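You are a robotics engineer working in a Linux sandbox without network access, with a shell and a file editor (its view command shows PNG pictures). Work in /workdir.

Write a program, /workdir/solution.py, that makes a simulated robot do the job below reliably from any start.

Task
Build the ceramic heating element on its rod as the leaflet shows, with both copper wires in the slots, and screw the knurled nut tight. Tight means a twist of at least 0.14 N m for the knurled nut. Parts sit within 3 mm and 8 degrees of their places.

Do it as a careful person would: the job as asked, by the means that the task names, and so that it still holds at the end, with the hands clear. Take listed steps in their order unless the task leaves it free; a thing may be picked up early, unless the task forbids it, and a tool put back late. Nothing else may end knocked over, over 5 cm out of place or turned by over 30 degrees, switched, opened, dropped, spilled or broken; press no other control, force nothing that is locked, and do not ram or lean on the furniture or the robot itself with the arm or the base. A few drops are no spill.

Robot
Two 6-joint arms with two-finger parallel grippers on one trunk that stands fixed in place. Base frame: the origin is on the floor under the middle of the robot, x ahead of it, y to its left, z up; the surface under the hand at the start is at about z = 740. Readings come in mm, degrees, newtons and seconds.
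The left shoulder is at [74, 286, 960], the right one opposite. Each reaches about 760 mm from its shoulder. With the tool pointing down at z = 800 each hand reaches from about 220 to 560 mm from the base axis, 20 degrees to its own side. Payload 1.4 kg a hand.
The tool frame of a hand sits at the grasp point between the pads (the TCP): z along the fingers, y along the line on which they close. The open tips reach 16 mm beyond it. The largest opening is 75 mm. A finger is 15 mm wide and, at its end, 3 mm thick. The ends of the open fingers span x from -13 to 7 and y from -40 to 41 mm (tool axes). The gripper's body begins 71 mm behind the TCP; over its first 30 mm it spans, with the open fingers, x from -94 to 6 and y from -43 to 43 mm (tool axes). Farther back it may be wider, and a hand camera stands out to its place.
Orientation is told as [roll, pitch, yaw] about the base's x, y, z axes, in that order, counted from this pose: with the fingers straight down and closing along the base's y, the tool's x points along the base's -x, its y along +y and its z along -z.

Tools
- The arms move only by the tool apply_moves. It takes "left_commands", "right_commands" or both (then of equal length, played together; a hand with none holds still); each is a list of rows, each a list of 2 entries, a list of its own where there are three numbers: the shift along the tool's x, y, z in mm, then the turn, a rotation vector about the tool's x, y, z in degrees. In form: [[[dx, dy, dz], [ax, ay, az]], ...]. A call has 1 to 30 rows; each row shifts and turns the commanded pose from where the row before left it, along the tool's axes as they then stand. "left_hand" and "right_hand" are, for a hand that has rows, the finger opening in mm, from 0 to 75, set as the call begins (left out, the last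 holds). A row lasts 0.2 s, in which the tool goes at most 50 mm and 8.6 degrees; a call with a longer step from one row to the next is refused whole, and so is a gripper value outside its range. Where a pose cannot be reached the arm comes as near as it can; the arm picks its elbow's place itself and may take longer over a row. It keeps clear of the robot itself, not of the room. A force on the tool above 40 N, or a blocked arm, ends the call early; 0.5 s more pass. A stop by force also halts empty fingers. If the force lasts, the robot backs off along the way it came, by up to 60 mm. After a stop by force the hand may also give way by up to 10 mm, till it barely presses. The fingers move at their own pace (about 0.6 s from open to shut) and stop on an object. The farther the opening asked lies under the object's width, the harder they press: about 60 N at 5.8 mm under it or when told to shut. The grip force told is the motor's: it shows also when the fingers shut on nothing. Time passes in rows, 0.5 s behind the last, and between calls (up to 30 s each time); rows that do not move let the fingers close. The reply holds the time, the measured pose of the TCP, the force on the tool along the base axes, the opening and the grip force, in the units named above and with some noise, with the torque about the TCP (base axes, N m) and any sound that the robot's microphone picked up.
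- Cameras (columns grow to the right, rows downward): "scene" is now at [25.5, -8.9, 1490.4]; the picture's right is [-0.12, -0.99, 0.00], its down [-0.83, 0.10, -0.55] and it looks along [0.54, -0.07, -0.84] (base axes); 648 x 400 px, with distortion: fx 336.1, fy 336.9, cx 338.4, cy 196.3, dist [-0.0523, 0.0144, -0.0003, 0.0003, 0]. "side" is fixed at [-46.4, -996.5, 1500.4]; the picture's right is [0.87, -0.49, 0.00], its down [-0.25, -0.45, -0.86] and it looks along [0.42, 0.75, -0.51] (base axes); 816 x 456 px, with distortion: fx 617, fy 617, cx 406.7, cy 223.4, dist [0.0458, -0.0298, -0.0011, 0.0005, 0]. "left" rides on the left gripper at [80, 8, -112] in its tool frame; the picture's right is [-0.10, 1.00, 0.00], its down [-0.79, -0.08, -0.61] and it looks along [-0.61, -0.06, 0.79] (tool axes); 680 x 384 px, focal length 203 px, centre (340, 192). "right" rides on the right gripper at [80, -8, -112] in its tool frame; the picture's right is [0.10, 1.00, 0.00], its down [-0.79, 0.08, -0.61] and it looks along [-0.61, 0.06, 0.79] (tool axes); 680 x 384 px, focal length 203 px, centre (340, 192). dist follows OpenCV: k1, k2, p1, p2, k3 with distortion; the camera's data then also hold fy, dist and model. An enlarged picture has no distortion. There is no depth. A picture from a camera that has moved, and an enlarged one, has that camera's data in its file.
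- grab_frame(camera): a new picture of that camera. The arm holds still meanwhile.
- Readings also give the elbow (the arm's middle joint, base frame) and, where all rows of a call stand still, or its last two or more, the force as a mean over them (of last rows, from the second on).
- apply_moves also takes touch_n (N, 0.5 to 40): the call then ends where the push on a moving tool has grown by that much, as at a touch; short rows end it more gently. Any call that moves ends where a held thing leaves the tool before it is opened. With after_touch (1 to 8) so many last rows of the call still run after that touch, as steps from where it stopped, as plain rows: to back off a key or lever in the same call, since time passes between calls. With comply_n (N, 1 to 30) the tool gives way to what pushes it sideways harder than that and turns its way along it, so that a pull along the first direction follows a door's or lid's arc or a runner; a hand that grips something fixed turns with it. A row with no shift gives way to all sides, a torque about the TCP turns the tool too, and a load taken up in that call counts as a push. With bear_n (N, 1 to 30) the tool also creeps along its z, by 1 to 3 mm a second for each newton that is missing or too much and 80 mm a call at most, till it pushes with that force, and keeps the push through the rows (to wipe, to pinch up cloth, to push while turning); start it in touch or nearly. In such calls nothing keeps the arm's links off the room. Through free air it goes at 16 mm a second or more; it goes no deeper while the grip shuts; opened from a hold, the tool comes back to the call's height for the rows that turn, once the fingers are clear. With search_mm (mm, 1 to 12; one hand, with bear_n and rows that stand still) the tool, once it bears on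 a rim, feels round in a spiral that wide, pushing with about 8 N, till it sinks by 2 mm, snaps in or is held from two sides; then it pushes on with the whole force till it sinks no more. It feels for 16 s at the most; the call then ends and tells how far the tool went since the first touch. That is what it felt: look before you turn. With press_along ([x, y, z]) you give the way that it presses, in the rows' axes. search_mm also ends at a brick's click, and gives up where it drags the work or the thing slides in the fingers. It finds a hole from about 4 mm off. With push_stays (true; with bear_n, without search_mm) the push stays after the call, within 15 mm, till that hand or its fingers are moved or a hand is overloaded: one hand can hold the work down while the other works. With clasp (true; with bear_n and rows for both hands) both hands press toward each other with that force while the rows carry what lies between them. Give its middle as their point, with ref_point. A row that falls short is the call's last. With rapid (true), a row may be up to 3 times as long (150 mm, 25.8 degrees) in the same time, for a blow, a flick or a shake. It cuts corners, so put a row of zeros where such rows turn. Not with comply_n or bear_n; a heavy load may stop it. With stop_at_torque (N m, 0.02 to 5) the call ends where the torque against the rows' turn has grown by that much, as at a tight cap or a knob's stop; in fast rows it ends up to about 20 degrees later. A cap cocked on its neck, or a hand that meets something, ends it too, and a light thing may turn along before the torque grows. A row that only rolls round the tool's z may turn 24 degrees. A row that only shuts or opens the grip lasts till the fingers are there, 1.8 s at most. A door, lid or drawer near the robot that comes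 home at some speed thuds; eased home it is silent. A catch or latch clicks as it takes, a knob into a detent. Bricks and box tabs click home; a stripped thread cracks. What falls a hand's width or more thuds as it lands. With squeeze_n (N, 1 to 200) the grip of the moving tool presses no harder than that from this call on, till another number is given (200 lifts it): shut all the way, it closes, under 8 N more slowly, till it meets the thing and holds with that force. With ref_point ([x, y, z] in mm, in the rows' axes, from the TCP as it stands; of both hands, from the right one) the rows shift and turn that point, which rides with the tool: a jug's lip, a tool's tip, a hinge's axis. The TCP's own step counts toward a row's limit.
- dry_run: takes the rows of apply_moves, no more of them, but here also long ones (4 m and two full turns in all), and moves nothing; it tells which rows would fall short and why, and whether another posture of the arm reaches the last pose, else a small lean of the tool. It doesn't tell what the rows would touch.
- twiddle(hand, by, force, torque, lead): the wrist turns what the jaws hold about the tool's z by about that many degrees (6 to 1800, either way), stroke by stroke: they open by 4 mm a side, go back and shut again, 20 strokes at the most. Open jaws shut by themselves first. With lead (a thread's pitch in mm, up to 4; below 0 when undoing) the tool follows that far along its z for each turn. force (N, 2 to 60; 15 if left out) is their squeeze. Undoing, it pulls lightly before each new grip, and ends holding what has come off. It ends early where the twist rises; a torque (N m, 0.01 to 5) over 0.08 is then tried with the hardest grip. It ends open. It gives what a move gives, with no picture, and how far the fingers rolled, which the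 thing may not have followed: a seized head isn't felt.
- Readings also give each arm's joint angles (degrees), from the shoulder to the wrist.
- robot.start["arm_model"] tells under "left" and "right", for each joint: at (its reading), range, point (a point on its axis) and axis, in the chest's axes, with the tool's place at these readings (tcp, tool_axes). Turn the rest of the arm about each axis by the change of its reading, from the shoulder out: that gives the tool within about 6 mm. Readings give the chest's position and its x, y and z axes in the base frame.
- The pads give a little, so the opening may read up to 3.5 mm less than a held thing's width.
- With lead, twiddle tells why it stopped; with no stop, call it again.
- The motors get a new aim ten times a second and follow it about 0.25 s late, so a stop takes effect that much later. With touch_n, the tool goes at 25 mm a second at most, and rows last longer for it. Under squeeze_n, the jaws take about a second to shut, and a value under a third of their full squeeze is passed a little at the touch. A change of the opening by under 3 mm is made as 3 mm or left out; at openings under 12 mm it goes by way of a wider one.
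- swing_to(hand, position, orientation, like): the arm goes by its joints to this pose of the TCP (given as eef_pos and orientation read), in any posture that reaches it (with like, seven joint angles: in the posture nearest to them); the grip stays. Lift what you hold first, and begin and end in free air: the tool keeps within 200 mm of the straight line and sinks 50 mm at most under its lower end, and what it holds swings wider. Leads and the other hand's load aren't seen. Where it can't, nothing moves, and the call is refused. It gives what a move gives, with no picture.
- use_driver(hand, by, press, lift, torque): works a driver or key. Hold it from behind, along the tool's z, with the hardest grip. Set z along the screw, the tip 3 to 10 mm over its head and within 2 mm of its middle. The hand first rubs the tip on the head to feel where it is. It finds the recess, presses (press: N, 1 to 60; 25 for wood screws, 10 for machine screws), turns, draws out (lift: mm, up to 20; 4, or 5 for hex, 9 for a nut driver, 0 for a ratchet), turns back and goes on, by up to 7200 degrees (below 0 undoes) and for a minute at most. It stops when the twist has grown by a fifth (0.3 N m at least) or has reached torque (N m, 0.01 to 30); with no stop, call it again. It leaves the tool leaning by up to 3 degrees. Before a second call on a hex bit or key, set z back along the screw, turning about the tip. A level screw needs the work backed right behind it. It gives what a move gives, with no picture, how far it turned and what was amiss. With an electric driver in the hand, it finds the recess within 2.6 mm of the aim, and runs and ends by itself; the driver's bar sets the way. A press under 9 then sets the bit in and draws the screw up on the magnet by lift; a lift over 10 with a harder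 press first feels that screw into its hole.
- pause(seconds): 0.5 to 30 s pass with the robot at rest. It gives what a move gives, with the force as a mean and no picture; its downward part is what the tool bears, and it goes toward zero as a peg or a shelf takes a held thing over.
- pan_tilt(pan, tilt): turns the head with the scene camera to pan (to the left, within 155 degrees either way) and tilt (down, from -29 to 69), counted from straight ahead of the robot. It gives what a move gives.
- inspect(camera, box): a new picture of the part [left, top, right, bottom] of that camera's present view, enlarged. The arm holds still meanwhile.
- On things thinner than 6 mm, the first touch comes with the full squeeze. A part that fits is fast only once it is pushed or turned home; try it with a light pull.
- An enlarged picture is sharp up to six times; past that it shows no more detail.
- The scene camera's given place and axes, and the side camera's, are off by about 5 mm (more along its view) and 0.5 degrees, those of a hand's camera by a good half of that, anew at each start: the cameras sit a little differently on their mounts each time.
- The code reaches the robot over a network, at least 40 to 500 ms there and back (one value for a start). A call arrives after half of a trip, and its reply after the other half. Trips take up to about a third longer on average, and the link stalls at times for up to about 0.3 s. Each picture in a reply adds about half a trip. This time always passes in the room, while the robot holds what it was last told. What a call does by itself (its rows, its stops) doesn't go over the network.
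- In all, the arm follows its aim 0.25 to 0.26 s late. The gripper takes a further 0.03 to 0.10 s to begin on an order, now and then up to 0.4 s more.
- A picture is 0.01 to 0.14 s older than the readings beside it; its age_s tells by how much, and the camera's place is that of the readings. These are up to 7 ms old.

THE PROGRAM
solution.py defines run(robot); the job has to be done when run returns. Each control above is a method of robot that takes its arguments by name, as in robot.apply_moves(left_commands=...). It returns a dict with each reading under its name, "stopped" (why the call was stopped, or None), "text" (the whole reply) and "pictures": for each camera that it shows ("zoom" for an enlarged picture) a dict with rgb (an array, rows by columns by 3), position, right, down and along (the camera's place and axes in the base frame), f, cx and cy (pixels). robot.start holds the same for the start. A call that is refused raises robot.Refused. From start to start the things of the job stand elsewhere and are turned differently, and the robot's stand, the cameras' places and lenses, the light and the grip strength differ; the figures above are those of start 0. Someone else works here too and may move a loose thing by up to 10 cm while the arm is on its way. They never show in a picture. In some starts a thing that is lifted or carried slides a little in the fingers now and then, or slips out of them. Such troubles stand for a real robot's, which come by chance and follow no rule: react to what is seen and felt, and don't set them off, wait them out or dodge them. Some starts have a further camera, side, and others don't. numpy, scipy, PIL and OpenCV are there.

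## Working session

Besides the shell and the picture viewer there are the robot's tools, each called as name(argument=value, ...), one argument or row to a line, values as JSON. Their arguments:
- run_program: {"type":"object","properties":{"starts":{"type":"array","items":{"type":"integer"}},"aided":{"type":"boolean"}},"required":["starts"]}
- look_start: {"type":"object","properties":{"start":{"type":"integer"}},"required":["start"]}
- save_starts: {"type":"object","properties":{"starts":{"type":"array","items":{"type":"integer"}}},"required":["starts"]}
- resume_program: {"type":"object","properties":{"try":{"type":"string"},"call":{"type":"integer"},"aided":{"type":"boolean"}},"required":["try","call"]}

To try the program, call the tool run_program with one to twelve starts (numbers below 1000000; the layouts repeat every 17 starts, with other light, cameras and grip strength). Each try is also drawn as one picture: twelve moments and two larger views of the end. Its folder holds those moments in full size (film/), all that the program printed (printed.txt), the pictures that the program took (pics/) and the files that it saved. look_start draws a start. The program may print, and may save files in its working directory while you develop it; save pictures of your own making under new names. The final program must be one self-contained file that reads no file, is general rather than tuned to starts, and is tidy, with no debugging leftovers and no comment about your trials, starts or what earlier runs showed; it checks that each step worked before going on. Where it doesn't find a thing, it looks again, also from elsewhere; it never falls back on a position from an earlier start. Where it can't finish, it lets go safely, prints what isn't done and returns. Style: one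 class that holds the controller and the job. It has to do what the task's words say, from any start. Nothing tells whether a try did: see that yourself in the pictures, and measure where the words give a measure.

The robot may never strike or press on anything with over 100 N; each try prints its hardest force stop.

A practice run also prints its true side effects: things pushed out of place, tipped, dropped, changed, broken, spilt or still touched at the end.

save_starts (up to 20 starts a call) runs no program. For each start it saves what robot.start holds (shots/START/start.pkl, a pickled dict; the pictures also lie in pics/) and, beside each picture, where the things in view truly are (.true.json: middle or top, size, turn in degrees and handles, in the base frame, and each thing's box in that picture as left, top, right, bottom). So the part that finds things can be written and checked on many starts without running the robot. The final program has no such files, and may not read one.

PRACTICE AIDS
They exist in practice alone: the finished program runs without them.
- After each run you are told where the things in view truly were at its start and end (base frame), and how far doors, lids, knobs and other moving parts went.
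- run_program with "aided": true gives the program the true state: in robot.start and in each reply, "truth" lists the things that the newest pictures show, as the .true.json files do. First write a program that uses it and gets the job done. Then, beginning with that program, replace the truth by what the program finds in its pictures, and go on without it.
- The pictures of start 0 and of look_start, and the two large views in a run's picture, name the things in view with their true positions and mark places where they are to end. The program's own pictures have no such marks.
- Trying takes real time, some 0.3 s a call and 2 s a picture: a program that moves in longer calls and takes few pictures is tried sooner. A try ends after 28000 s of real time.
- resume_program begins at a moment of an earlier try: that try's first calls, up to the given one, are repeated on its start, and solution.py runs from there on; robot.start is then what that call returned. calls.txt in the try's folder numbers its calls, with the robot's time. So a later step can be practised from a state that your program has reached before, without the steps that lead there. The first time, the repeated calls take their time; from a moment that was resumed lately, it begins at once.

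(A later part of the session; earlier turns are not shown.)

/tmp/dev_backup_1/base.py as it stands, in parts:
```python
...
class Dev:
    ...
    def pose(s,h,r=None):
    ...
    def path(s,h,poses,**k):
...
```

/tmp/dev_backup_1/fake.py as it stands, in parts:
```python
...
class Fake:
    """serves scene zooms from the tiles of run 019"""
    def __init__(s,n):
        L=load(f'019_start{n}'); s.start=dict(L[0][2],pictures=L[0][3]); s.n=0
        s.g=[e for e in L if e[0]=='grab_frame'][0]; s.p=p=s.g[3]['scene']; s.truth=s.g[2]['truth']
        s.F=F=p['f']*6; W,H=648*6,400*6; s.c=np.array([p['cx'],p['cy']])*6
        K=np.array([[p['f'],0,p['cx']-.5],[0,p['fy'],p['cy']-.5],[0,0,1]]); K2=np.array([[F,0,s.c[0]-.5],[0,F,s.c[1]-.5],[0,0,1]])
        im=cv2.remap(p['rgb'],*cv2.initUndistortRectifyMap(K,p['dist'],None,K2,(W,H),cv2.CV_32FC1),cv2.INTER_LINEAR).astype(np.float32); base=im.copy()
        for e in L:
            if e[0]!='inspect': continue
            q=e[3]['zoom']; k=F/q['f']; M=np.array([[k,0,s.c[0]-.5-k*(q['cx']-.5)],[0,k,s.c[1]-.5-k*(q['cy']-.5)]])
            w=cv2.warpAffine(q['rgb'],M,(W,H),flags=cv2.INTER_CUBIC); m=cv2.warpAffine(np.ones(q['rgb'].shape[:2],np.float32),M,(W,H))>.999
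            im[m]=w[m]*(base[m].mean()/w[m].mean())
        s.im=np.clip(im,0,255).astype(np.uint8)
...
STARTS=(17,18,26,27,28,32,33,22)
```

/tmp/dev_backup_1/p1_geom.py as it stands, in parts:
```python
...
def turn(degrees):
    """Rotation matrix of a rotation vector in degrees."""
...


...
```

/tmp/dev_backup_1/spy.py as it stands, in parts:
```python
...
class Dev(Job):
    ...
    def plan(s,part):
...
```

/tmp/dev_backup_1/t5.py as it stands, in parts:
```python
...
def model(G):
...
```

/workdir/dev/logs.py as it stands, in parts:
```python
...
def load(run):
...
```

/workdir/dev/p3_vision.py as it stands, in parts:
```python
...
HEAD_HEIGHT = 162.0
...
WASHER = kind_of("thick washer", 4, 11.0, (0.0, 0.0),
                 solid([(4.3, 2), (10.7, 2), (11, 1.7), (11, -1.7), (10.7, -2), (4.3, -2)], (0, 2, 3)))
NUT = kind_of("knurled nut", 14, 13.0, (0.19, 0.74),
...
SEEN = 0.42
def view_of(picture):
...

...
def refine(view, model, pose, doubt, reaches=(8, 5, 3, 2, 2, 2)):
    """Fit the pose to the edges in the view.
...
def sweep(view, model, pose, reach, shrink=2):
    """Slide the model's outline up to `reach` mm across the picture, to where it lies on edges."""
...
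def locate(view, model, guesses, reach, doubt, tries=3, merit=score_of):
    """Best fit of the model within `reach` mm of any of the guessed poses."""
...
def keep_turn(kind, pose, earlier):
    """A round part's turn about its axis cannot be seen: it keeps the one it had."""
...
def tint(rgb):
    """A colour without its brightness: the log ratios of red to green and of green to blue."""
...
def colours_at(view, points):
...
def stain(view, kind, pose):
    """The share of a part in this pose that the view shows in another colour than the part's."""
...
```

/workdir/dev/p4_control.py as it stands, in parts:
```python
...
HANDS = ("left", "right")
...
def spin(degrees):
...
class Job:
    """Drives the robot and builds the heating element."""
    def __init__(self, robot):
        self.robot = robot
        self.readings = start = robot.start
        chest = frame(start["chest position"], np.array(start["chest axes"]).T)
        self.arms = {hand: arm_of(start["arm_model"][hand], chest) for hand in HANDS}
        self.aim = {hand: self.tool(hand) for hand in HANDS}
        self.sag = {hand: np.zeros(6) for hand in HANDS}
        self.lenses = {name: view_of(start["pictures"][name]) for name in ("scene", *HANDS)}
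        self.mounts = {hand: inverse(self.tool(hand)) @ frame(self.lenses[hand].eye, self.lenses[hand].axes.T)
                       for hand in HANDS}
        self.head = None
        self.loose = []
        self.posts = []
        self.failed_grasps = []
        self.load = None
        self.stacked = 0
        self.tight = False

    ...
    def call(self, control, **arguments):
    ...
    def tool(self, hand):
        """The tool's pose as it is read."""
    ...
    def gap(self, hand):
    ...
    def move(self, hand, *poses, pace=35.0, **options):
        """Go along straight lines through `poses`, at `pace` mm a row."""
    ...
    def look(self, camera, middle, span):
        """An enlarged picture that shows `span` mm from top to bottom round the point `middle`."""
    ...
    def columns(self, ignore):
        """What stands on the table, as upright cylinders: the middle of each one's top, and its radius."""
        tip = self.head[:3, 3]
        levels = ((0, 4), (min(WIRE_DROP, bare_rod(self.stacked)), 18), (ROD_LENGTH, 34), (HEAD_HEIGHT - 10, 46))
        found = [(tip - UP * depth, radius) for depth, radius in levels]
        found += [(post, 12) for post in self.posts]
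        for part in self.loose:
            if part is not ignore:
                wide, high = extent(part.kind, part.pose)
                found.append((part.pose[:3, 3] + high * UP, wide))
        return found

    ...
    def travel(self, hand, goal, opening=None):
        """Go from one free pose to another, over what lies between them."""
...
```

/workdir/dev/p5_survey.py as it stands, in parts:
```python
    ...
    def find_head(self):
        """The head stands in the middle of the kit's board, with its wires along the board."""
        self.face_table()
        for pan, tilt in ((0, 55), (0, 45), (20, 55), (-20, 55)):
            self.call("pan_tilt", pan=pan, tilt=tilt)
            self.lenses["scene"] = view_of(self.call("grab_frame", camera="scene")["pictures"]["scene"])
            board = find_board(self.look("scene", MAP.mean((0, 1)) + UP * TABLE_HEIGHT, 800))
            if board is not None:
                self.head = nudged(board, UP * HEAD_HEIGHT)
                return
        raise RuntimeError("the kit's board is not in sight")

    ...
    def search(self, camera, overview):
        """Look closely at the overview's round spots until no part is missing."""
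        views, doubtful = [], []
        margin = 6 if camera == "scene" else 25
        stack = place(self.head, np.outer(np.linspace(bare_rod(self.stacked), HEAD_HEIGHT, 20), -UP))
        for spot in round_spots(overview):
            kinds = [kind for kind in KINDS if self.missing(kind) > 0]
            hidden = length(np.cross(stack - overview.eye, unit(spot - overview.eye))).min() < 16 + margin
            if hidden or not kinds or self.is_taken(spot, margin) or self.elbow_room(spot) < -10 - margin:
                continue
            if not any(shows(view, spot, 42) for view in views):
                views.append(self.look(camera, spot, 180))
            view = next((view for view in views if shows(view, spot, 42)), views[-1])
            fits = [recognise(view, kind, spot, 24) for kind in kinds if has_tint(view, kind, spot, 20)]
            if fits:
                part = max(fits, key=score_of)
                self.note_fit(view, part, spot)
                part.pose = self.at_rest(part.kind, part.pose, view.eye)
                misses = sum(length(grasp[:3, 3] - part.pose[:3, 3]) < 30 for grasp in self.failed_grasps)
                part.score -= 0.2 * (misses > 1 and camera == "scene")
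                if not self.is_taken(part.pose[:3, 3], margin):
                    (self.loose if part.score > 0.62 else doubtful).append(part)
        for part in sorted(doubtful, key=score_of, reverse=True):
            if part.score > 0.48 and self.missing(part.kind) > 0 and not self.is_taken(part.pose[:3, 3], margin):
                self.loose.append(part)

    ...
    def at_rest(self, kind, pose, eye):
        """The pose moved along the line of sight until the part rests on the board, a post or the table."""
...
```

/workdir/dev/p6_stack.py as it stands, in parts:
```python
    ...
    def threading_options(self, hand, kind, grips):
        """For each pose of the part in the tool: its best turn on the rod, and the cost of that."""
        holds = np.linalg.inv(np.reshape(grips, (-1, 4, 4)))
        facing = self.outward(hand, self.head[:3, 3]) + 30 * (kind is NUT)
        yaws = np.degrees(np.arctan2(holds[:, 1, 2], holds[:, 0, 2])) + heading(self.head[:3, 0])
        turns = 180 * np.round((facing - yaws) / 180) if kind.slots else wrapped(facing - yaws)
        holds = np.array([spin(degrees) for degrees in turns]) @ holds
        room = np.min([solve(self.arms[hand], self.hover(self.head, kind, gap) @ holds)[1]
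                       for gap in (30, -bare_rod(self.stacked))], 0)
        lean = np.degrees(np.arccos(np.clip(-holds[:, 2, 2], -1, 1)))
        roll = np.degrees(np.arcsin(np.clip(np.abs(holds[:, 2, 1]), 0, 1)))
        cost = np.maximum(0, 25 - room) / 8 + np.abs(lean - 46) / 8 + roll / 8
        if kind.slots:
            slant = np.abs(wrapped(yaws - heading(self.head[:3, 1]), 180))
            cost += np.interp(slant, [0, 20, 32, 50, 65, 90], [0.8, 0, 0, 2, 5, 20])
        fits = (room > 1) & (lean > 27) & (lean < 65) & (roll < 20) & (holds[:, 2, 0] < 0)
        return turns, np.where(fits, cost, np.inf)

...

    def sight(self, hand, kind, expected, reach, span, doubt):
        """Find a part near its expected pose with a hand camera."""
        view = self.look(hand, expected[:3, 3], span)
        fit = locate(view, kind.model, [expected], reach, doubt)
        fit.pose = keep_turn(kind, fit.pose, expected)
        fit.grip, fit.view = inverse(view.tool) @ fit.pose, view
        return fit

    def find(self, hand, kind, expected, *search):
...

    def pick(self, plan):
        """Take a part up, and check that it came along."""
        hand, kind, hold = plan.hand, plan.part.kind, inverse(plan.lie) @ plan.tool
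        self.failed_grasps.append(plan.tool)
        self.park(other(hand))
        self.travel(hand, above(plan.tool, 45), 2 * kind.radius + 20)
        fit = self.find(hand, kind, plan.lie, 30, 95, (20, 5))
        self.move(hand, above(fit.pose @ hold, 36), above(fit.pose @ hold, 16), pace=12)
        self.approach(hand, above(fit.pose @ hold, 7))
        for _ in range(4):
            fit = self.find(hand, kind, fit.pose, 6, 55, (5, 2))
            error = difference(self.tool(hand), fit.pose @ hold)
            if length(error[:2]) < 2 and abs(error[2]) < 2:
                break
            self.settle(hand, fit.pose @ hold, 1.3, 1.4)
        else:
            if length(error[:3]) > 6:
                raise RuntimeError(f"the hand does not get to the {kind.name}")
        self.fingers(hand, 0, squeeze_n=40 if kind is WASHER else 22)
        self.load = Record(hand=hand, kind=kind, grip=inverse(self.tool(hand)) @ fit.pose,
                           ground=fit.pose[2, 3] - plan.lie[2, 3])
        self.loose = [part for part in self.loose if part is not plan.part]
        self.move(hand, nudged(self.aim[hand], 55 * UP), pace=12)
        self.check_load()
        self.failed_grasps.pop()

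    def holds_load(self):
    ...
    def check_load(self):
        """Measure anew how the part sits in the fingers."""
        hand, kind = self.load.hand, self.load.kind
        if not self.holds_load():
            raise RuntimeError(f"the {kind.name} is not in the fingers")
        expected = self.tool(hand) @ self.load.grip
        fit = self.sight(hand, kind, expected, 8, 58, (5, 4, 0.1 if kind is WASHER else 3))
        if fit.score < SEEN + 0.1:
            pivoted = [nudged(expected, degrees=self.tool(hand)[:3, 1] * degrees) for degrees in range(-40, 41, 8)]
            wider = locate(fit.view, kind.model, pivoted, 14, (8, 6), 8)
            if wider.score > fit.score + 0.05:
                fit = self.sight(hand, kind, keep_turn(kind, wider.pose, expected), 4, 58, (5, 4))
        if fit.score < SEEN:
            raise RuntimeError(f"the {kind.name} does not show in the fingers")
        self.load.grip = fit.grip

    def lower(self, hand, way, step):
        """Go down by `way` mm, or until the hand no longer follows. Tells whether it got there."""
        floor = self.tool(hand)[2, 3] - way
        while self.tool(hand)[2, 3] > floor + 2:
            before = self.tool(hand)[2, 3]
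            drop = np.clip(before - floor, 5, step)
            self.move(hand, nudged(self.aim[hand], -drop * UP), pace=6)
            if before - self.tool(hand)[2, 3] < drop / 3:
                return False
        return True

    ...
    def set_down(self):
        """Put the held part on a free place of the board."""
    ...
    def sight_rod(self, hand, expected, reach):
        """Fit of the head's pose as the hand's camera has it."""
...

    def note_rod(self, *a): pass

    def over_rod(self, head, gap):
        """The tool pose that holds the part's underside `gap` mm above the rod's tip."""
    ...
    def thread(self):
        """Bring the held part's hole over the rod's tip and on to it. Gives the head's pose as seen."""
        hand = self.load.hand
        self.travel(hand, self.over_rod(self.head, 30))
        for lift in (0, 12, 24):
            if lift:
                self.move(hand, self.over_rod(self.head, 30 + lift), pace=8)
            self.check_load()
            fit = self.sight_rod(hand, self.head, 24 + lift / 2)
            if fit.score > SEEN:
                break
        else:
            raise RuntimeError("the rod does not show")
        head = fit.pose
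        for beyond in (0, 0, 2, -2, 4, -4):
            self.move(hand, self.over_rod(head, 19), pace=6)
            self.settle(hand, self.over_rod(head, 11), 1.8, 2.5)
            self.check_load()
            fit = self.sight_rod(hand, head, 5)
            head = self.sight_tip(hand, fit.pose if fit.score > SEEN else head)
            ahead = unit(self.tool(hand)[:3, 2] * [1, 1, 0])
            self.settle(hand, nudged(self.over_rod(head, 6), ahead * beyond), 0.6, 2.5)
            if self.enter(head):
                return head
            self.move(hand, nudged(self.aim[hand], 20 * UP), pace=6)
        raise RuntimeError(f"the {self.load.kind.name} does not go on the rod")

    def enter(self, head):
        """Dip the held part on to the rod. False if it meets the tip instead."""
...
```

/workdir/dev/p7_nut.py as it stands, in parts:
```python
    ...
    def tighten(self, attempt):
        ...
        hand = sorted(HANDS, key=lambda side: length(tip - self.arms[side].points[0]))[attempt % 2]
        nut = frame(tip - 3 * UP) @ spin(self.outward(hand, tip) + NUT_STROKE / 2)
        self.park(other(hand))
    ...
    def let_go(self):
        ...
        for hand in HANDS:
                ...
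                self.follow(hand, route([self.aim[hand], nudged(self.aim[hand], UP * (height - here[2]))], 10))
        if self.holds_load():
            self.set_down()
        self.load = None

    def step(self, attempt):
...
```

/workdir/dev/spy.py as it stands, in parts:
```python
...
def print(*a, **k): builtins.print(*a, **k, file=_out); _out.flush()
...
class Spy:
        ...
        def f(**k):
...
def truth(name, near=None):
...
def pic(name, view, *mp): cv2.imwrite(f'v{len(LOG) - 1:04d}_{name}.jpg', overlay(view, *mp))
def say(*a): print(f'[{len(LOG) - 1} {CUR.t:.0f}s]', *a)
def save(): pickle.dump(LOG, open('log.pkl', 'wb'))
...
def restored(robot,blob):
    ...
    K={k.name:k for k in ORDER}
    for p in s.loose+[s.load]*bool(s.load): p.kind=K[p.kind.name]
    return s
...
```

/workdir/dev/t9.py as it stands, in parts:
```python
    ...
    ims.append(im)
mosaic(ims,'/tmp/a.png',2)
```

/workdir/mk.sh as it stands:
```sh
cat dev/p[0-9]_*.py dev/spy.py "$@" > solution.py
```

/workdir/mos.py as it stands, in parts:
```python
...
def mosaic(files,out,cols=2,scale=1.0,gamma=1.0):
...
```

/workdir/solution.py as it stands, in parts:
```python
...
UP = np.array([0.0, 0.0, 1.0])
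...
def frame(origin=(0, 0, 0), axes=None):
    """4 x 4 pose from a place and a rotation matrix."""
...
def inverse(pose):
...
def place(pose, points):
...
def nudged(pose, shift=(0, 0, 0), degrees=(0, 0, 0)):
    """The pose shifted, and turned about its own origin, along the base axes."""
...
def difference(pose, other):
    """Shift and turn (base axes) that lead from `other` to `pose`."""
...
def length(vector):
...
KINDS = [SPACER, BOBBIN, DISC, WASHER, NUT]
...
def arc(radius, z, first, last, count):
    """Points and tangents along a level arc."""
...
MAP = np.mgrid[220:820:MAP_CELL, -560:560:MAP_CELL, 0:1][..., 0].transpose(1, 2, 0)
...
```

```bash
cd /workdir && python3 - <<'EOF'
p='dev/p3_vision.py'; s=open(p).read()
s=s.replace("(10.7, -2), (4.3, -2)], (0, 2, 3)))","(10.7, -2), (4.3, -2)], range(4)))")
open(p,'w').write(s)

p='dev/p4_control.py'; s=open(p).read()
s=s.replace("""        self.head = None
""","""        self.head = None
        self.head_seen_by = {}
""").replace("""        self.failed_grasps = []
""","""        self.not_found = []
        self.failed_grasps = []
""")
open(p,'w').write(s)

p='dev/p5_survey.py'; s=open(p).read()
s=s.replace("""                self.head = nudged(board, UP * HEAD_HEIGHT)
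""","""                self.head = nudged(board, UP * HEAD_HEIGHT)
                self.head_seen_by = dict.fromkeys(HANDS, self.head)
""")
s=s.replace("""                part.pose = self.at_rest(part.kind, part.pose, view.eye)
                misses = sum(length(grasp[:3, 3] - part.pose[:3, 3]) < 30 for grasp in self.failed_grasps)
                part.score -= 0.2 * (misses > 1 and camera == "scene")
""","""                part.pose, part.camera = self.at_rest(part.kind, part.pose, view.eye), camera
                part.score -= 0.12 * sum(earlier.camera == camera and length(earlier.pose[:3, 3] - spot) < 35
                                         for earlier in self.not_found)
""")
open(p,'w').write(s)

p='dev/p6_stack.py'; s=open(p).read()
s=s.replace("""            cost += np.interp(slant, [0, 20, 32, 50, 65, 90], [0.8, 0, 0, 2, 5, 20])
""","""            cost += np.interp(slant, [0, 20, 32, 45, 52, 58], [0.8, 0, 0, 1.5, 4, 9], right=np.inf)
""")
a=s.index("    def sight(self"); b=s.index("    def pick(")
s=s[:a]+'''    def find(self, hand, kind, expected, reach, span, doubt):
        """Find a part near its expected pose with a hand camera."""
        view = self.look(hand, expected[:3, 3], span)
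        fit = locate(view, kind.model, [expected], reach, doubt)
        self.note_sight(hand, kind, expected, reach, view, fit)
        if fit.score < SEEN:
            raise RuntimeError(f"the {kind.name} is not where it was")
        return Record(pose=keep_turn(kind, fit.pose, expected), view=view)

    def note_sight(self, *a): pass

'''+s[b:]
s=s.replace("""        fit = self.find(hand, kind, plan.lie, 30, 95, (20, 5))
""","""        self.not_found.append(plan.part)
        fit = self.find(hand, kind, plan.lie, 30, 95, (20, 5))
        self.not_found.pop()
""")
s=s.replace("grip=inverse(self.tool(hand)) @ fit.pose,","grip=inverse(fit.view.tool) @ fit.pose,")
a=s.index("        expected = self.tool(hand) @ self.load.grip\n"); b=s.index("    def lower(")
s=s[:a]+'''        view = self.look(hand, place(self.tool(hand), self.load.grip[:3, 3]), 58)
        expected = view.tool @ self.load.grip
        depth = 0.1 if kind is WASHER else 3  # the pads hide the washer's width, and with it its distance
        fit = locate(view, kind.model, [expected], 8, (5, 4, depth))
        if fit.score < SEEN + 0.1:
            pivoted = [nudged(expected, degrees=view.tool[:3, 1] * degrees) for degrees in range(-40, 41, 8)]
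            wider = refine(view, kind.model, locate(view, kind.model, pivoted, 14, (8, 6, depth), 8).pose, (5, 4, depth))
            fit = wider if wider.score > fit.score + 0.05 else fit
        self.note_sight(hand, kind, expected, 8, view, fit)
        if fit.score < SEEN:
            raise RuntimeError(f"the {kind.name} does not show in the fingers")
        self.load.grip = inverse(view.tool) @ keep_turn(kind, fit.pose, expected)

'''+s[b:]
s=s.replace("""        self.travel(hand, self.over_rod(self.head, 30))
        for lift in (0, 12, 24):
            if lift:
                self.move(hand, self.over_rod(self.head, 30 + lift), pace=8)
            self.check_load()
            fit = self.sight_rod(hand, self.head, 24 + lift / 2)
""","""        head = self.head_seen_by[hand]
        self.travel(hand, self.over_rod(head, 32))
        for lift in (0, 12, 24):
            if lift:
                self.move(hand, self.over_rod(head, 32 + lift), pace=8)
            self.check_load()
            fit = self.sight_rod(hand, head, 24 + lift / 2)
""")
s=s.replace("""            if self.enter(head):
                return head
""","""            if self.enter(head):
                self.head_seen_by[hand] = frame(head[:3, 3], self.head[:3, :3])
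                return head
""")
s=s.replace("for beyond in (0, 0, 2, -2, 4, -4):","for beyond in (-0.4, -1, 1, -2.5, 2.5, -4, 4):")
open(p,'w').write(s)

p='dev/p7_nut.py'; s=open(p).read()
s=s.replace("nut = frame(tip - 3 * UP) @ spin(","nut = frame(self.head_seen_by[hand][:3, 3] - 3 * UP) @ spin(")
s=s.replace("""        tip = self.head[:3, 3]
        for hand in HANDS:
            if not (self.holds_load() and self.load.hand == hand):
""","""        tip = self.head[:3, 3]
        self.call("pause", seconds=1)
        if not self.holds_load():
            self.load = None
        for hand in HANDS:
            if self.load is None or self.load.hand != hand:
""").replace("""        if self.holds_load():
            self.set_down()
        self.load = None
""","""        if self.load is not None:
            self.set_down()
""")
open(p,'w').write(s)

p='dev/spy.py'; s=open(p).read()
a=s.index("    def sight(s"); b=s.index("    def note_rod(")
s=s[:a]+'''    def note_sight(s,hand,kind,expected,reach,view,f):
        pic(kind.name[-4:].strip(),view,(kind.model,f.pose))
        say('sight',hand[0],kind.name[-6:],reach,'sc %.2f ag %.2f'%(f.score,sweep(view,kind.model,f.pose,0,1).score),difference(keep_turn(kind,f.pose,expected),expected).round(1),'grip',place(inverse(view.tool),f.pose[:3,3]).round(1),'gap',s.gap(hand),truth(kind.name,f.pose[:3,3]))
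'''+s[b:]
s=s.replace("for p in s.loose+[s.load]*bool(s.load)","for p in s.loose+s.not_found+[s.load]*bool(s.load)")
open(p,'w').write(s)
EOF
cp runs/019_start17/solution.py solution.py
```

```text
(no output)
```

run_program(
  starts=[0,16,36,37,38,40,41,42,46,47],
  aided=true,
)

```text
start 0: the program ran to its end; ended at 16 s after 19 calls; force stops 0; side effects: none; picture: runs/022_start0/film.png
truly, at the start (base frame, mm): cold spacer middle [382.0, 55.0, 760.0], turned 141.0 degrees; wound bobbin middle [493.0, 160.0, 766.0], turned -31.0 degrees; wound bobbin middle [571.0, -28.0, 766.0], turned 73.0 degrees; wound bobbin middle [686.0, -137.0, 757.0], turned -87.0 degrees; end disc middle [550.0, -310.0, 767.0], turned -90.0 degrees; thick washer middle [460.0, -210.0, 763.0], turned -90.0 degrees; knurled nut middle [396.0, -57.0, 759.0], turned -78.0 degrees; element head middle [520.0, -100.0, 833.0], turned -90.0 degrees; element kit board middle [520.0, -100.0, 754.0], turned -90.0 degrees; blue t-shirt middle [472.0, -548.0, 784.0], its own corners (two of the hem, then the upper outer ends) [[378.0, -556.0, 743.0], [482.0, -529.0, 742.0], [391.0, -676.0, 752.0], [403.0, -488.0, 741.0]], the middle of its top edge [582.0, -579.0, 744.0], 12% lying open
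truly, at the end (base frame, mm): cold spacer middle [382.0, 55.0, 760.0], turned 141.0 degrees; wound bobbin middle [493.0, 160.0, 766.0], turned -31.0 degrees; wound bobbin middle [571.0, -28.0, 766.0], turned 73.0 degrees; wound bobbin middle [686.0, -137.0, 757.0], turned -87.0 degrees; end disc middle [550.0, -310.0, 767.0], turned -90.0 degrees; thick washer middle [460.0, -210.0, 763.0], turned -90.0 degrees; knurled nut middle [396.0, -57.0, 759.0], turned -78.0 degrees; blue t-shirt middle [472.0, -548.0, 784.0], its own corners (two of the hem, then the upper outer ends) [[378.0, -556.0, 743.0], [482.0, -529.0, 742.0], [391.0, -676.0, 752.0], [403.0, -488.0, 741.0]], the middle of its top edge [582.0, -579.0, 744.0], 12% lying open

start 16: the program ran to its end; ended at 8 s after 19 calls; force stops 0; side effects: none; picture: runs/022_start16/film.png
truly, at the start (base frame, mm): cold spacer middle [659.0, 27.0, 759.0], turned -62.0 degrees; wound bobbin middle [554.0, 206.0, 766.0], turned -111.0 degrees; wound bobbin middle [399.0, 154.0, 766.0], turned 72.0 degrees; wound bobbin middle [468.0, 249.0, 754.0], turned -129.0 degrees; end disc middle [550.0, -260.0, 767.0], turned -90.0 degrees; thick washer middle [460.0, -160.0, 763.0], turned -90.0 degrees; knurled nut middle [496.0, -330.0, 752.0], turned -4.0 degrees; blue t-shirt middle [472.0, -498.0, 784.0], its own corners (two of the hem, then the upper outer ends) [[378.0, -506.0, 743.0], [482.0, -479.0, 742.0], [391.0, -626.0, 752.0], [403.0, -438.0, 741.0]], the middle of its top edge [582.0, -529.0, 744.0], 12% lying open; folded blue t-shirt middle [381.0, -852.0, 769.0], turned -89.0 degrees; folded blue t-shirt middle [387.0, -848.0, 749.0], turned -91.0 degrees
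truly, at the end (base frame, mm): cold spacer middle [659.0, 27.0, 759.0], turned -62.0 degrees; wound bobbin middle [554.0, 206.0, 766.0], turned -111.0 degrees; wound bobbin middle [399.0, 154.0, 766.0], turned 72.0 degrees; wound bobbin middle [468.0, 249.0, 754.0], turned -129.0 degrees; end disc middle [550.0, -260.0, 767.0], turned -90.0 degrees; thick washer middle [460.0, -160.0, 763.0], turned -90.0 degrees; knurled nut middle [496.0, -330.0, 752.0], turned -4.0 degrees; blue t-shirt middle [472.0, -498.0, 784.0], its own corners (two of the hem, then the upper outer ends) [[378.0, -506.0, 743.0], [482.0, -479.0, 742.0], [391.0, -626.0, 752.0], [403.0, -438.0, 741.0]], the middle of its top edge [582.0, -529.0, 744.0], 12% lying open

start 36: the program ran to its end; ended at 9 s after 19 calls; force stops 0; side effects: none; picture: runs/022_start36/film.png
truly, at the start (base frame, mm): cold spacer middle [513.0, 13.0, 763.0], turned -66.0 degrees; wound bobbin middle [608.0, -222.0, 766.0], turned 89.0 degrees; wound bobbin middle [471.0, 128.0, 766.0], turned 112.0 degrees; wound bobbin middle [625.0, -94.0, 766.0], turned 67.0 degrees; end disc middle [550.0, -310.0, 767.0], turned -90.0 degrees; thick washer middle [460.0, -210.0, 763.0], turned -90.0 degrees; knurled nut middle [394.0, -264.0, 759.0], turned 111.0 degrees; element head middle [520.0, -100.0, 833.0], turned -90.0 degrees; element kit board middle [520.0, -100.0, 754.0], turned -90.0 degrees; blue t-shirt middle [472.0, -548.0, 784.0], its own corners (two of the hem, then the upper outer ends) [[378.0, -556.0, 743.0], [482.0, -529.0, 742.0], [391.0, -676.0, 752.0], [403.0, -488.0, 741.0]], the middle of its top edge [582.0, -579.0, 744.0], 12% lying open
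truly, at the end (base frame, mm): cold spacer middle [513.0, 13.0, 763.0], turned -66.0 degrees; wound bobbin middle [608.0, -222.0, 766.0], turned 89.0 degrees; wound bobbin middle [471.0, 128.0, 766.0], turned 112.0 degrees; wound bobbin middle [625.0, -94.0, 766.0], turned 67.0 degrees; end disc middle [550.0, -310.0, 767.0], turned -90.0 degrees; thick washer middle [460.0, -210.0, 763.0], turned -90.0 degrees; knurled nut middle [394.0, -264.0, 759.0], turned 111.0 degrees; blue t-shirt middle [472.0, -548.0, 784.0], its own corners (two of the hem, then the upper outer ends) [[378.0, -556.0, 743.0], [482.0, -529.0, 742.0], [391.0, -676.0, 752.0], [403.0, -488.0, 741.0]], the middle of its top edge [582.0, -579.0, 744.0], 12% lying open

start 37: the program ran to its end; ended at 7 s after 19 calls; force stops 0; side effects: none; picture: runs/022_start37/film.png
truly, at the start (base frame, mm): cold spacer middle [624.0, -198.0, 763.0], turned -177.0 degrees; wound bobbin middle [472.0, 154.0, 766.0], turned 71.0 degrees; wound bobbin middle [408.0, 180.0, 766.0], turned -130.0 degrees; wound bobbin middle [525.0, 188.0, 766.0], turned -2.0 degrees; end disc middle [550.0, -210.0, 767.0], turned -90.0 degrees; thick washer middle [460.0, -110.0, 763.0], turned -90.0 degrees; knurled nut middle [372.0, -66.0, 747.0], turned 1.0 degrees; element head middle [520.0, 0.0, 833.0], turned -90.0 degrees; element kit board middle [520.0, 0.0, 754.0], turned -90.0 degrees; blue t-shirt middle [472.0, -448.0, 784.0], its own corners (two of the hem, then the upper outer ends) [[378.0, -456.0, 743.0], [482.0, -429.0, 742.0], [391.0, -576.0, 752.0], [403.0, -388.0, 741.0]], the middle of its top edge [582.0, -479.0, 744.0], 12% lying open
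truly, at the end (base frame, mm): cold spacer middle [624.0, -198.0, 763.0], turned -177.0 degrees; wound bobbin middle [472.0, 154.0, 766.0], turned 71.0 degrees; wound bobbin middle [408.0, 180.0, 766.0], turned -130.0 degrees; wound bobbin middle [525.0, 188.0, 766.0], turned -2.0 degrees; end disc middle [550.0, -210.0, 767.0], turned -90.0 degrees; thick washer middle [460.0, -110.0, 763.0], turned -90.0 degrees; knurled nut middle [372.0, -66.0, 747.0], turned 1.0 degrees; blue t-shirt middle [472.0, -448.0, 784.0], its own corners (two of the hem, then the upper outer ends) [[378.0, -456.0, 743.0], [482.0, -429.0, 742.0], [391.0, -576.0, 752.0], [403.0, -388.0, 741.0]], the middle of its top edge [582.0, -479.0, 744.0], 12% lying open; folded blue t-shirt middle [381.0, -802.0, 769.0], turned -89.0 degrees; folded blue t-shirt middle [387.0, -798.0, 749.0], turned -91.0 degrees

start 38: the program ran to its end; ended at 8 s after 12 calls; force stops 0; side effects: none; picture: runs/022_start38/film.png
truly, at the start (base frame, mm): cold spacer middle [569.0, -308.0, 751.0], turned -11.0 degrees; wound bobbin middle [573.0, -81.0, 766.0], turned 169.0 degrees; wound bobbin middle [461.0, 229.0, 766.0], turned -165.0 degrees; wound bobbin middle [584.0, 214.0, 766.0], turned 56.0 degrees; end disc middle [550.0, -210.0, 767.0], turned -90.0 degrees; thick washer middle [460.0, -110.0, 763.0], turned -90.0 degrees; knurled nut middle [370.0, -33.0, 747.0], turned 41.0 degrees; element head middle [520.0, 0.0, 833.0], turned -90.0 degrees; blue t-shirt middle [472.0, -448.0, 784.0], its own corners (two of the hem, then the upper outer ends) [[378.0, -456.0, 743.0], [482.0, -429.0, 742.0], [391.0, -576.0, 752.0], [403.0, -388.0, 741.0]], the middle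 of its top edge [582.0, -479.0, 744.0], 12% lying open; element kit board middle [520.0, 0.0, 754.0], turned -90.0 degrees
truly, at the end (base frame, mm): cold spacer middle [569.0, -308.0, 751.0], turned -11.0 degrees; wound bobbin middle [573.0, -81.0, 766.0], turned 169.0 degrees; wound bobbin middle [461.0, 229.0, 766.0], turned -165.0 degrees; wound bobbin middle [584.0, 214.0, 766.0], turned 56.0 degrees; end disc middle [550.0, -210.0, 767.0], turned -90.0 degrees; thick washer middle [460.0, -110.0, 763.0], turned -90.0 degrees; knurled nut middle [370.0, -33.0, 747.0], turned 41.0 degrees; blue t-shirt middle [472.0, -448.0, 784.0], its own corners (two of the hem, then the upper outer ends) [[378.0, -456.0, 743.0], [482.0, -429.0, 742.0], [391.0, -576.0, 752.0], [403.0, -388.0, 741.0]], the middle of its top edge [582.0, -479.0, 744.0], 12% lying open; folded blue t-shirt middle [381.0, -802.0, 769.0], turned -89.0 degrees; folded blue t-shirt middle [387.0, -798.0, 749.0], turned -91.0 degrees

start 40: the program ran to its end; ended at 7 s after 16 calls; force stops 0; side effects: none; picture: runs/022_start40/film.png
truly, at the start (base frame, mm): cold spacer middle [409.0, 85.0, 763.0], turned 91.0 degrees; wound bobbin middle [391.0, 189.0, 766.0], turned -62.0 degrees; wound bobbin middle [511.0, 291.0, 754.0], turned 76.0 degrees; wound bobbin middle [597.0, 18.0, 766.0], turned 17.0 degrees; end disc middle [550.0, -210.0, 767.0], turned -90.0 degrees; thick washer middle [460.0, -110.0, 763.0], turned -90.0 degrees; knurled nut middle [420.0, -261.0, 759.0], turned 51.0 degrees; blue t-shirt middle [472.0, -448.0, 784.0], its own corners (two of the hem, then the upper outer ends) [[378.0, -456.0, 743.0], [482.0, -429.0, 742.0], [391.0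, -576.0, 752.0], [403.0, -388.0, 741.0]], the middle of its top edge [582.0, -479.0, 744.0], 12% lying open; folded blue t-shirt middle [381.0, -802.0, 769.0], turned -89.0 degrees; folded blue t-shirt middle [387.0, -798.0, 749.0], turned -91.0 degrees
truly, at the end (base frame, mm): cold spacer middle [409.0, 85.0, 763.0], turned 91.0 degrees; wound bobbin middle [391.0, 189.0, 766.0], turned -62.0 degrees; wound bobbin middle [511.0, 291.0, 754.0], turned 76.0 degrees; wound bobbin middle [597.0, 18.0, 766.0], turned 17.0 degrees; end disc middle [550.0, -210.0, 767.0], turned -90.0 degrees; thick washer middle [460.0, -110.0, 763.0], turned -90.0 degrees; knurled nut middle [420.0, -261.0, 759.0], turned 51.0 degrees; blue t-shirt middle [472.0, -448.0, 784.0], its own corners (two of the hem, then the upper outer ends) [[378.0, -456.0, 743.0], [482.0, -429.0, 742.0], [391.0, -576.0, 752.0], [403.0, -388.0, 741.0]], the middle of its top edge [582.0, -479.0, 744.0], 12% lying open; folded blue t-shirt middle [381.0, -802.0, 769.0], turned -89.0 degrees; folded blue t-shirt middle [387.0, -798.0, 749.0], turned -91.0 degrees

start 41: the program ran to its end; ended at 8 s after 19 calls; force stops 0; side effects: none; picture: runs/022_start41/film.png
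truly, at the start (base frame, mm): cold spacer middle [630.0, 21.0, 763.0], turned -130.0 degrees; wound bobbin middle [638.0, -77.0, 766.0], turned 67.0 degrees; wound bobbin middle [430.0, 197.0, 766.0], turned -140.0 degrees; wound bobbin middle [539.0, 85.0, 766.0], turned -39.0 degrees; end disc middle [550.0, -210.0, 767.0], turned -90.0 degrees; thick washer middle [460.0, -110.0, 763.0], turned -90.0 degrees; knurled nut middle [402.0, -158.0, 759.0], turned 49.0 degrees; blue t-shirt middle [472.0, -448.0, 784.0], its own corners (two of the hem, then the upper outer ends) [[378.0, -456.0, 743.0], [482.0, -429.0, 742.0], [391.0, -576.0, 752.0], [403.0, -388.0, 741.0]], the middle of its top edge [582.0, -479.0, 744.0], 12% lying open; element head middle [520.0, 0.0, 833.0], turned -90.0 degrees; element kit board middle [520.0, 0.0, 754.0], turned -90.0 degrees; folded blue t-shirt middle [381.0, -802.0, 769.0], turned -89.0 degrees; folded blue t-shirt middle [387.0, -798.0, 749.0], turned -91.0 degrees
truly, at the end (base frame, mm): cold spacer middle [630.0, 21.0, 763.0], turned -130.0 degrees; wound bobbin middle [638.0, -77.0, 766.0], turned 67.0 degrees; wound bobbin middle [430.0, 197.0, 766.0], turned -140.0 degrees; wound bobbin middle [539.0, 85.0, 766.0], turned -39.0 degrees; end disc middle [550.0, -210.0, 767.0], turned -90.0 degrees; thick washer middle [460.0, -110.0, 763.0], turned -90.0 degrees; knurled nut middle [402.0, -158.0, 759.0], turned 49.0 degrees; blue t-shirt middle [472.0, -448.0, 784.0], its own corners (two of the hem, then the upper outer ends) [[378.0, -456.0, 743.0], [482.0, -429.0, 742.0], [391.0, -576.0, 752.0], [403.0, -388.0, 741.0]], the middle of its top edge [582.0, -479.0, 744.0], 12% lying open; folded blue t-shirt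 middle [381.0, -802.0, 769.0], turned -89.0 degrees; folded blue t-shirt middle [387.0, -798.0, 749.0], turned -91.0 degrees

start 42: the program ran to its end; ended at 10 s after 16 calls; force stops 0; side effects: none; picture: runs/022_start42/film.png
truly, at the start (base frame, mm): cold spacer middle [631.0, 189.0, 763.0], turned 15.0 degrees; wound bobbin middle [552.0, 241.0, 766.0], turned 51.0 degrees; wound bobbin middle [540.0, 125.0, 766.0], turned 151.0 degrees; wound bobbin middle [447.0, 208.0, 766.0], turned -11.0 degrees; end disc middle [550.0, -210.0, 767.0], turned -90.0 degrees; thick washer middle [460.0, -110.0, 763.0], turned -90.0 degrees; knurled nut middle [400.0, 37.0, 759.0], turned -75.0 degrees; element head middle [520.0, 0.0, 833.0], turned -90.0 degrees; element kit board middle [520.0, 0.0, 754.0], turned -90.0 degrees; blue t-shirt middle [472.0, -447.0, 784.0], its own corners (two of the hem, then the upper outer ends) [[378.0, -455.0, 743.0], [482.0, -428.0, 742.0], [391.0, -576.0, 752.0], [403.0, -388.0, 741.0]], the middle of its top edge [582.0, -479.0, 744.0], 12% lying open
truly, at the end (base frame, mm): cold spacer middle [631.0, 189.0, 763.0], turned 15.0 degrees; wound bobbin middle [552.0, 241.0, 766.0], turned 51.0 degrees; wound bobbin middle [540.0, 125.0, 766.0], turned 151.0 degrees; wound bobbin middle [447.0, 208.0, 766.0], turned -11.0 degrees; end disc middle [550.0, -210.0, 767.0], turned -90.0 degrees; thick washer middle [460.0, -110.0, 763.0], turned -90.0 degrees; knurled nut middle [400.0, 37.0, 759.0], turned -75.0 degrees; blue t-shirt middle [472.0, -447.0, 784.0], its own corners (two of the hem, then the upper outer ends) [[378.0, -455.0, 743.0], [482.0, -428.0, 742.0], [391.0, -576.0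, 752.0], [403.0, -388.0, 741.0]], the middle of its top edge [582.0, -479.0, 744.0], 12% lying open; folded blue t-shirt middle [381.0, -802.0, 769.0], turned -89.0 degrees; folded blue t-shirt middle [387.0, -798.0, 749.0], turned -91.0 degrees

start 46: the program ran to its end; ended at 15 s after 19 calls; force stops 0; side effects: none; picture: runs/022_start46/film.png
truly, at the start (base frame, mm): cold spacer middle [612.0, -145.0, 763.0], turned -179.0 degrees; wound bobbin middle [523.0, 342.0, 766.0], turned -173.0 degrees; wound bobbin middle [414.0, 196.0, 766.0], turned 95.0 degrees; wound bobbin middle [510.0, 410.0, 754.0], turned 21.0 degrees; end disc middle [550.0, -110.0, 767.0], turned -90.0 degrees; thick washer middle [460.0, -10.0, 763.0], turned -90.0 degrees; knurled nut middle [445.0, -136.0, 759.0], turned -7.0 degrees; element head middle [520.0, 100.0, 833.0], turned -90.0 degrees; element kit board middle [520.0, 100.0, 754.0], turned -90.0 degrees; blue t-shirt middle [472.0, -348.0, 784.0], its own corners (two of the hem, then the upper outer ends) [[378.0, -356.0, 743.0], [482.0, -329.0, 742.0], [391.0, -476.0, 752.0], [403.0, -288.0, 741.0]], the middle of its top edge [582.0, -379.0, 744.0], 12% lying open
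truly, at the end (base frame, mm): cold spacer middle [612.0, -145.0, 763.0], turned -179.0 degrees; wound bobbin middle [523.0, 342.0, 766.0], turned -173.0 degrees; wound bobbin middle [414.0, 196.0, 766.0], turned 95.0 degrees; wound bobbin middle [510.0, 410.0, 754.0], turned 21.0 degrees; end disc middle [550.0, -110.0, 767.0], turned -90.0 degrees; thick washer middle [460.0, -10.0, 763.0], turned -90.0 degrees; knurled nut middle [445.0, -136.0, 759.0], turned -7.0 degrees; blue t-shirt middle [472.0, -348.0, 784.0], its own corners (two of the hem, then the upper outer ends) [[378.0, -356.0, 743.0], [482.0, -329.0, 742.0], [391.0, -476.0, 752.0], [403.0, -288.0, 741.0]], the middle of its top edge [582.0, -379.0, 744.0], 12% lying open; folded blue t-shirt middle [381.0, -702.0, 769.0], turned -89.0 degrees; folded blue t-shirt middle [387.0, -698.0, 749.0], turned -91.0 degrees

start 47: the program ran to its end; ended at 9 s after 16 calls; force stops 0; side effects: none; picture: runs/022_start47/film.png
truly, at the start (base frame, mm): cold spacer middle [539.0, 53.0, 763.0], turned 151.0 degrees; wound bobbin middle [508.0, 248.0, 754.0], turned -55.0 degrees; wound bobbin middle [415.0, 189.0, 766.0], turned -143.0 degrees; wound bobbin middle [639.0, -60.0, 766.0], turned 45.0 degrees; end disc middle [550.0, -260.0, 767.0], turned -90.0 degrees; thick washer middle [460.0, -160.0, 763.0], turned -90.0 degrees; knurled nut middle [505.0, -177.0, 759.0], turned 180.0 degrees; element head middle [520.0, -50.0, 833.0], turned -90.0 degrees; element kit board middle [520.0, -50.0, 754.0], turned -90.0 degrees; blue t-shirt middle [472.0, -498.0, 784.0], its own corners (two of the hem, then the upper outer ends) [[378.0, -506.0, 743.0], [482.0, -479.0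, 742.0], [391.0, -626.0, 752.0], [403.0, -438.0, 741.0]], the middle of its top edge [582.0, -529.0, 744.0], 12% lying open
truly, at the end (base frame, mm): cold spacer middle [539.0, 53.0, 763.0], turned 151.0 degrees; wound bobbin middle [508.0, 248.0, 754.0], turned -55.0 degrees; wound bobbin middle [415.0, 189.0, 766.0], turned -143.0 degrees; wound bobbin middle [639.0, -60.0, 766.0], turned 45.0 degrees; end disc middle [550.0, -260.0, 767.0], turned -90.0 degrees; thick washer middle [460.0, -160.0, 763.0], turned -90.0 degrees; knurled nut middle [505.0, -177.0, 759.0], turned 180.0 degrees; blue t-shirt middle [472.0, -498.0, 784.0], its own corners (two of the hem, then the upper outer ends) [[378.0, -506.0, 743.0], [482.0, -479.0, 742.0], [391.0, -626.0, 752.0], [403.0, -438.0, 741.0]], the middle of its top edge [582.0, -529.0, 744.0], 12% lying open
```

```bash
cd /workdir && sed -i "s#L=load(f'019_start{n}')#L=load(f'019_start{n}' if n in OLD else f'022_start{n}')#; s#^STARTS=.*#OLD=(17,18,26,27,28,32,33,22); STARTS=OLD+(0,16,36,37,38,40,41,42,46,47)#" dev/fake.py && cat > dev/t39.py <<'EOF'
import sys,time; sys.path.insert(0,'dev')
from fake import *
ims=[]
for n in STARTS:
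    f=Fake(n); s=Job(f); s.lenses['scene']=view_of(f.p); v=s.look('scene',MAP.mean((0,1))+UP*740,800)
    c=colours_at(v,MAP+UP*752)[::-1,::-1]; im=np.uint8(255*(c/255)**.6)[...,::-1].copy(); cv2.putText(im,str(n),(5,20),0,.8,(0,0,255),2); ims.append(im)
mosaic(ims,'/tmp/a.png',4,.7)
EOF
python3 dev/t39.py
```

```text
(no output)
```

View /tmp/a.png

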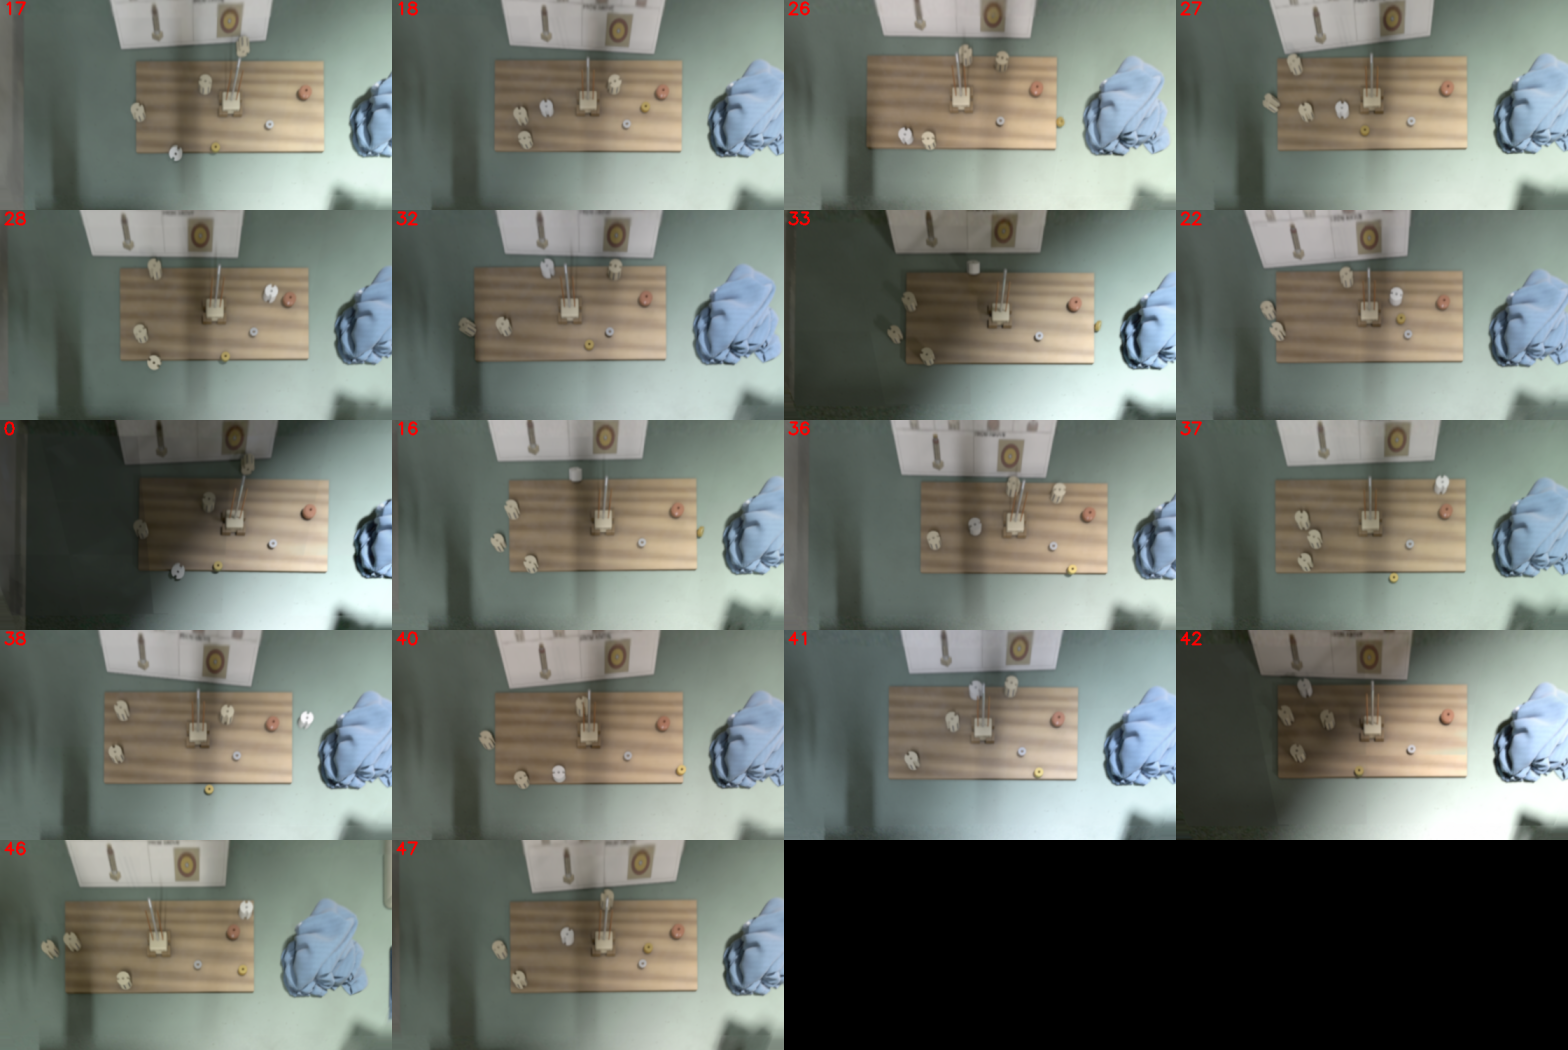

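```bash
cd /workdir && cat > dev/t40.py <<'EOF'
import sys,time; sys.path.insert(0,'dev')
from fake import *
rows=[]
for n in STARTS:
    f=Fake(n); s=Job(f); s.lenses['scene']=view_of(f.p); out=[]
    for t in f.truth:
        K=[k for k in KINDS if k.name==t['name']]
        if not K or t['tilt']>5: continue
        k=K[0]; P=frame(t['centre'],turn([0,0,t['yaw']])); v=s.look('scene',P[:3,3],180)
        fit=locate(v,k.model,[P],18,(10,3,3))
        rings=np.array([arc(r-1.8,z-1.2*np.sign(z),0,2*np.pi,40)[:,:3] for r,z in k.model[0].profile if r>10])
        T=tint(colours_at(v,place(fit.pose,rings))).reshape(-1,2)
        ring=np.array([arc(r,0,0,2*np.pi,40)[:,:3] for r in (32,38,44)])
        B=colours_at(v,fit.pose[:3,3]+ring[...,:1]*v.axes[0]+ring[...,1:2]*v.axes[1]).reshape(-1,3); G=tint(B)
        w=G[:,0]>.06; g=G[:,0]<-.06
        rows.append([n,KINDS.index(k) if 0 else [x.name for x in KINDS].index(k.name),fit.score,*np.median(T,0),*(np.median(G[w],0) if w.sum()>20 else [np.nan]*2),*(np.median(G[g],0) if g.sum()>20 else [np.nan]*2),B.mean(),stain(v,k,fit.pose)])
R=np.array(rows); np.save('/tmp/tints.npy',R)
print('wood',np.nanmean(R[:,5:7],0),np.nanstd(R[:,5:7],0),'table',np.nanmean(R[:,7:9],0),np.nanstd(R[:,7:9],0),'diff',np.nanmean(R[:,5:7]-R[:,7:9],0),np.nanstd(R[:,5:7]-R[:,7:9],0))
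for i,k in enumerate(KINDS):
    r=R[R[:,1]==i]; print(k.name,len(r),'score',r[:,2].min().round(2),r[:,3:5].mean(0),r[:,3:5].std(0),'rel',np.nanmean(r[:,3:5]-r[:,5:7],0),np.nanstd(r[:,3:5]-r[:,5:7],0),'stain max',r[:,-1].max().round(2),r[np.argmax(r[:,-1]),0])
print(R[np.isin(R[:,0],(0,33,42))&(R[:,1]<2)])
EOF
python3 dev/t40.py
```

```text
wood [0.19 0.3 ] [0.03 0.05] table [-0.16  0.11] [0.03 0.05] diff [0.36 0.2 ] [0.03 0.02]
cold spacer 14 score 0.8 [0.01 0.03] [0.02 0.04] rel [-0.19 -0.28] [0.01 0.02] stain max 0.08 42.0
wound bobbin 49 score 0.72 [0.08 0.23] [0.03 0.05] rel [-0.12 -0.09] [0.01 0.02] stain max 0.13 40.0
end disc 18 score 0.73 [0.48 0.3 ] [0.03 0.04] rel [ 0.3 -0. ] [0.01 0.02] stain max 0.08 46.0
thick washer 18 score 0.67 [-0.01 -0.02] [0.02 0.04] rel [-0.19 -0.29] [0.01 0.01] stain max 0.06 41.0
knurled nut 15 score 0.47 [0.18 0.71] [0.03 0.06] rel [-0.    0.44] [0.01 0.02] stain max 0.43 41.0
[[33.    1.    0.85  0.1   0.33  0.21  0.41 -0.14  0.23 18.95  0.03]
 [33.    1.    0.85  0.09  0.31  0.2   0.38 -0.14  0.14 24.84  0.02]
 [33.    1.    0.82  0.09  0.3   0.2   0.38 -0.14  0.22 20.71  0.03]
 [ 0.    1.    0.84  0.05  0.25  0.16  0.35 -0.13  0.14 10.85  0.01]
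 [ 0.    1.    0.85  0.06  0.25  0.14  0.27   nan   nan 16.73  0.  ]
 [42.    0.    0.86  0.07  0.12  0.22  0.33   nan   nan 23.14  0.08]
 [42.    1.    0.85  0.15  0.32  0.25  0.4  -0.08  0.22 16.88  0.05]
 [42.    1.    0.88  0.14  0.31  0.24  0.35   nan   nan 19.41  0.04]
 [42.    1.    0.85  0.14  0.29  0.24  0.38   nan   nan 21.7   0.06]]
```

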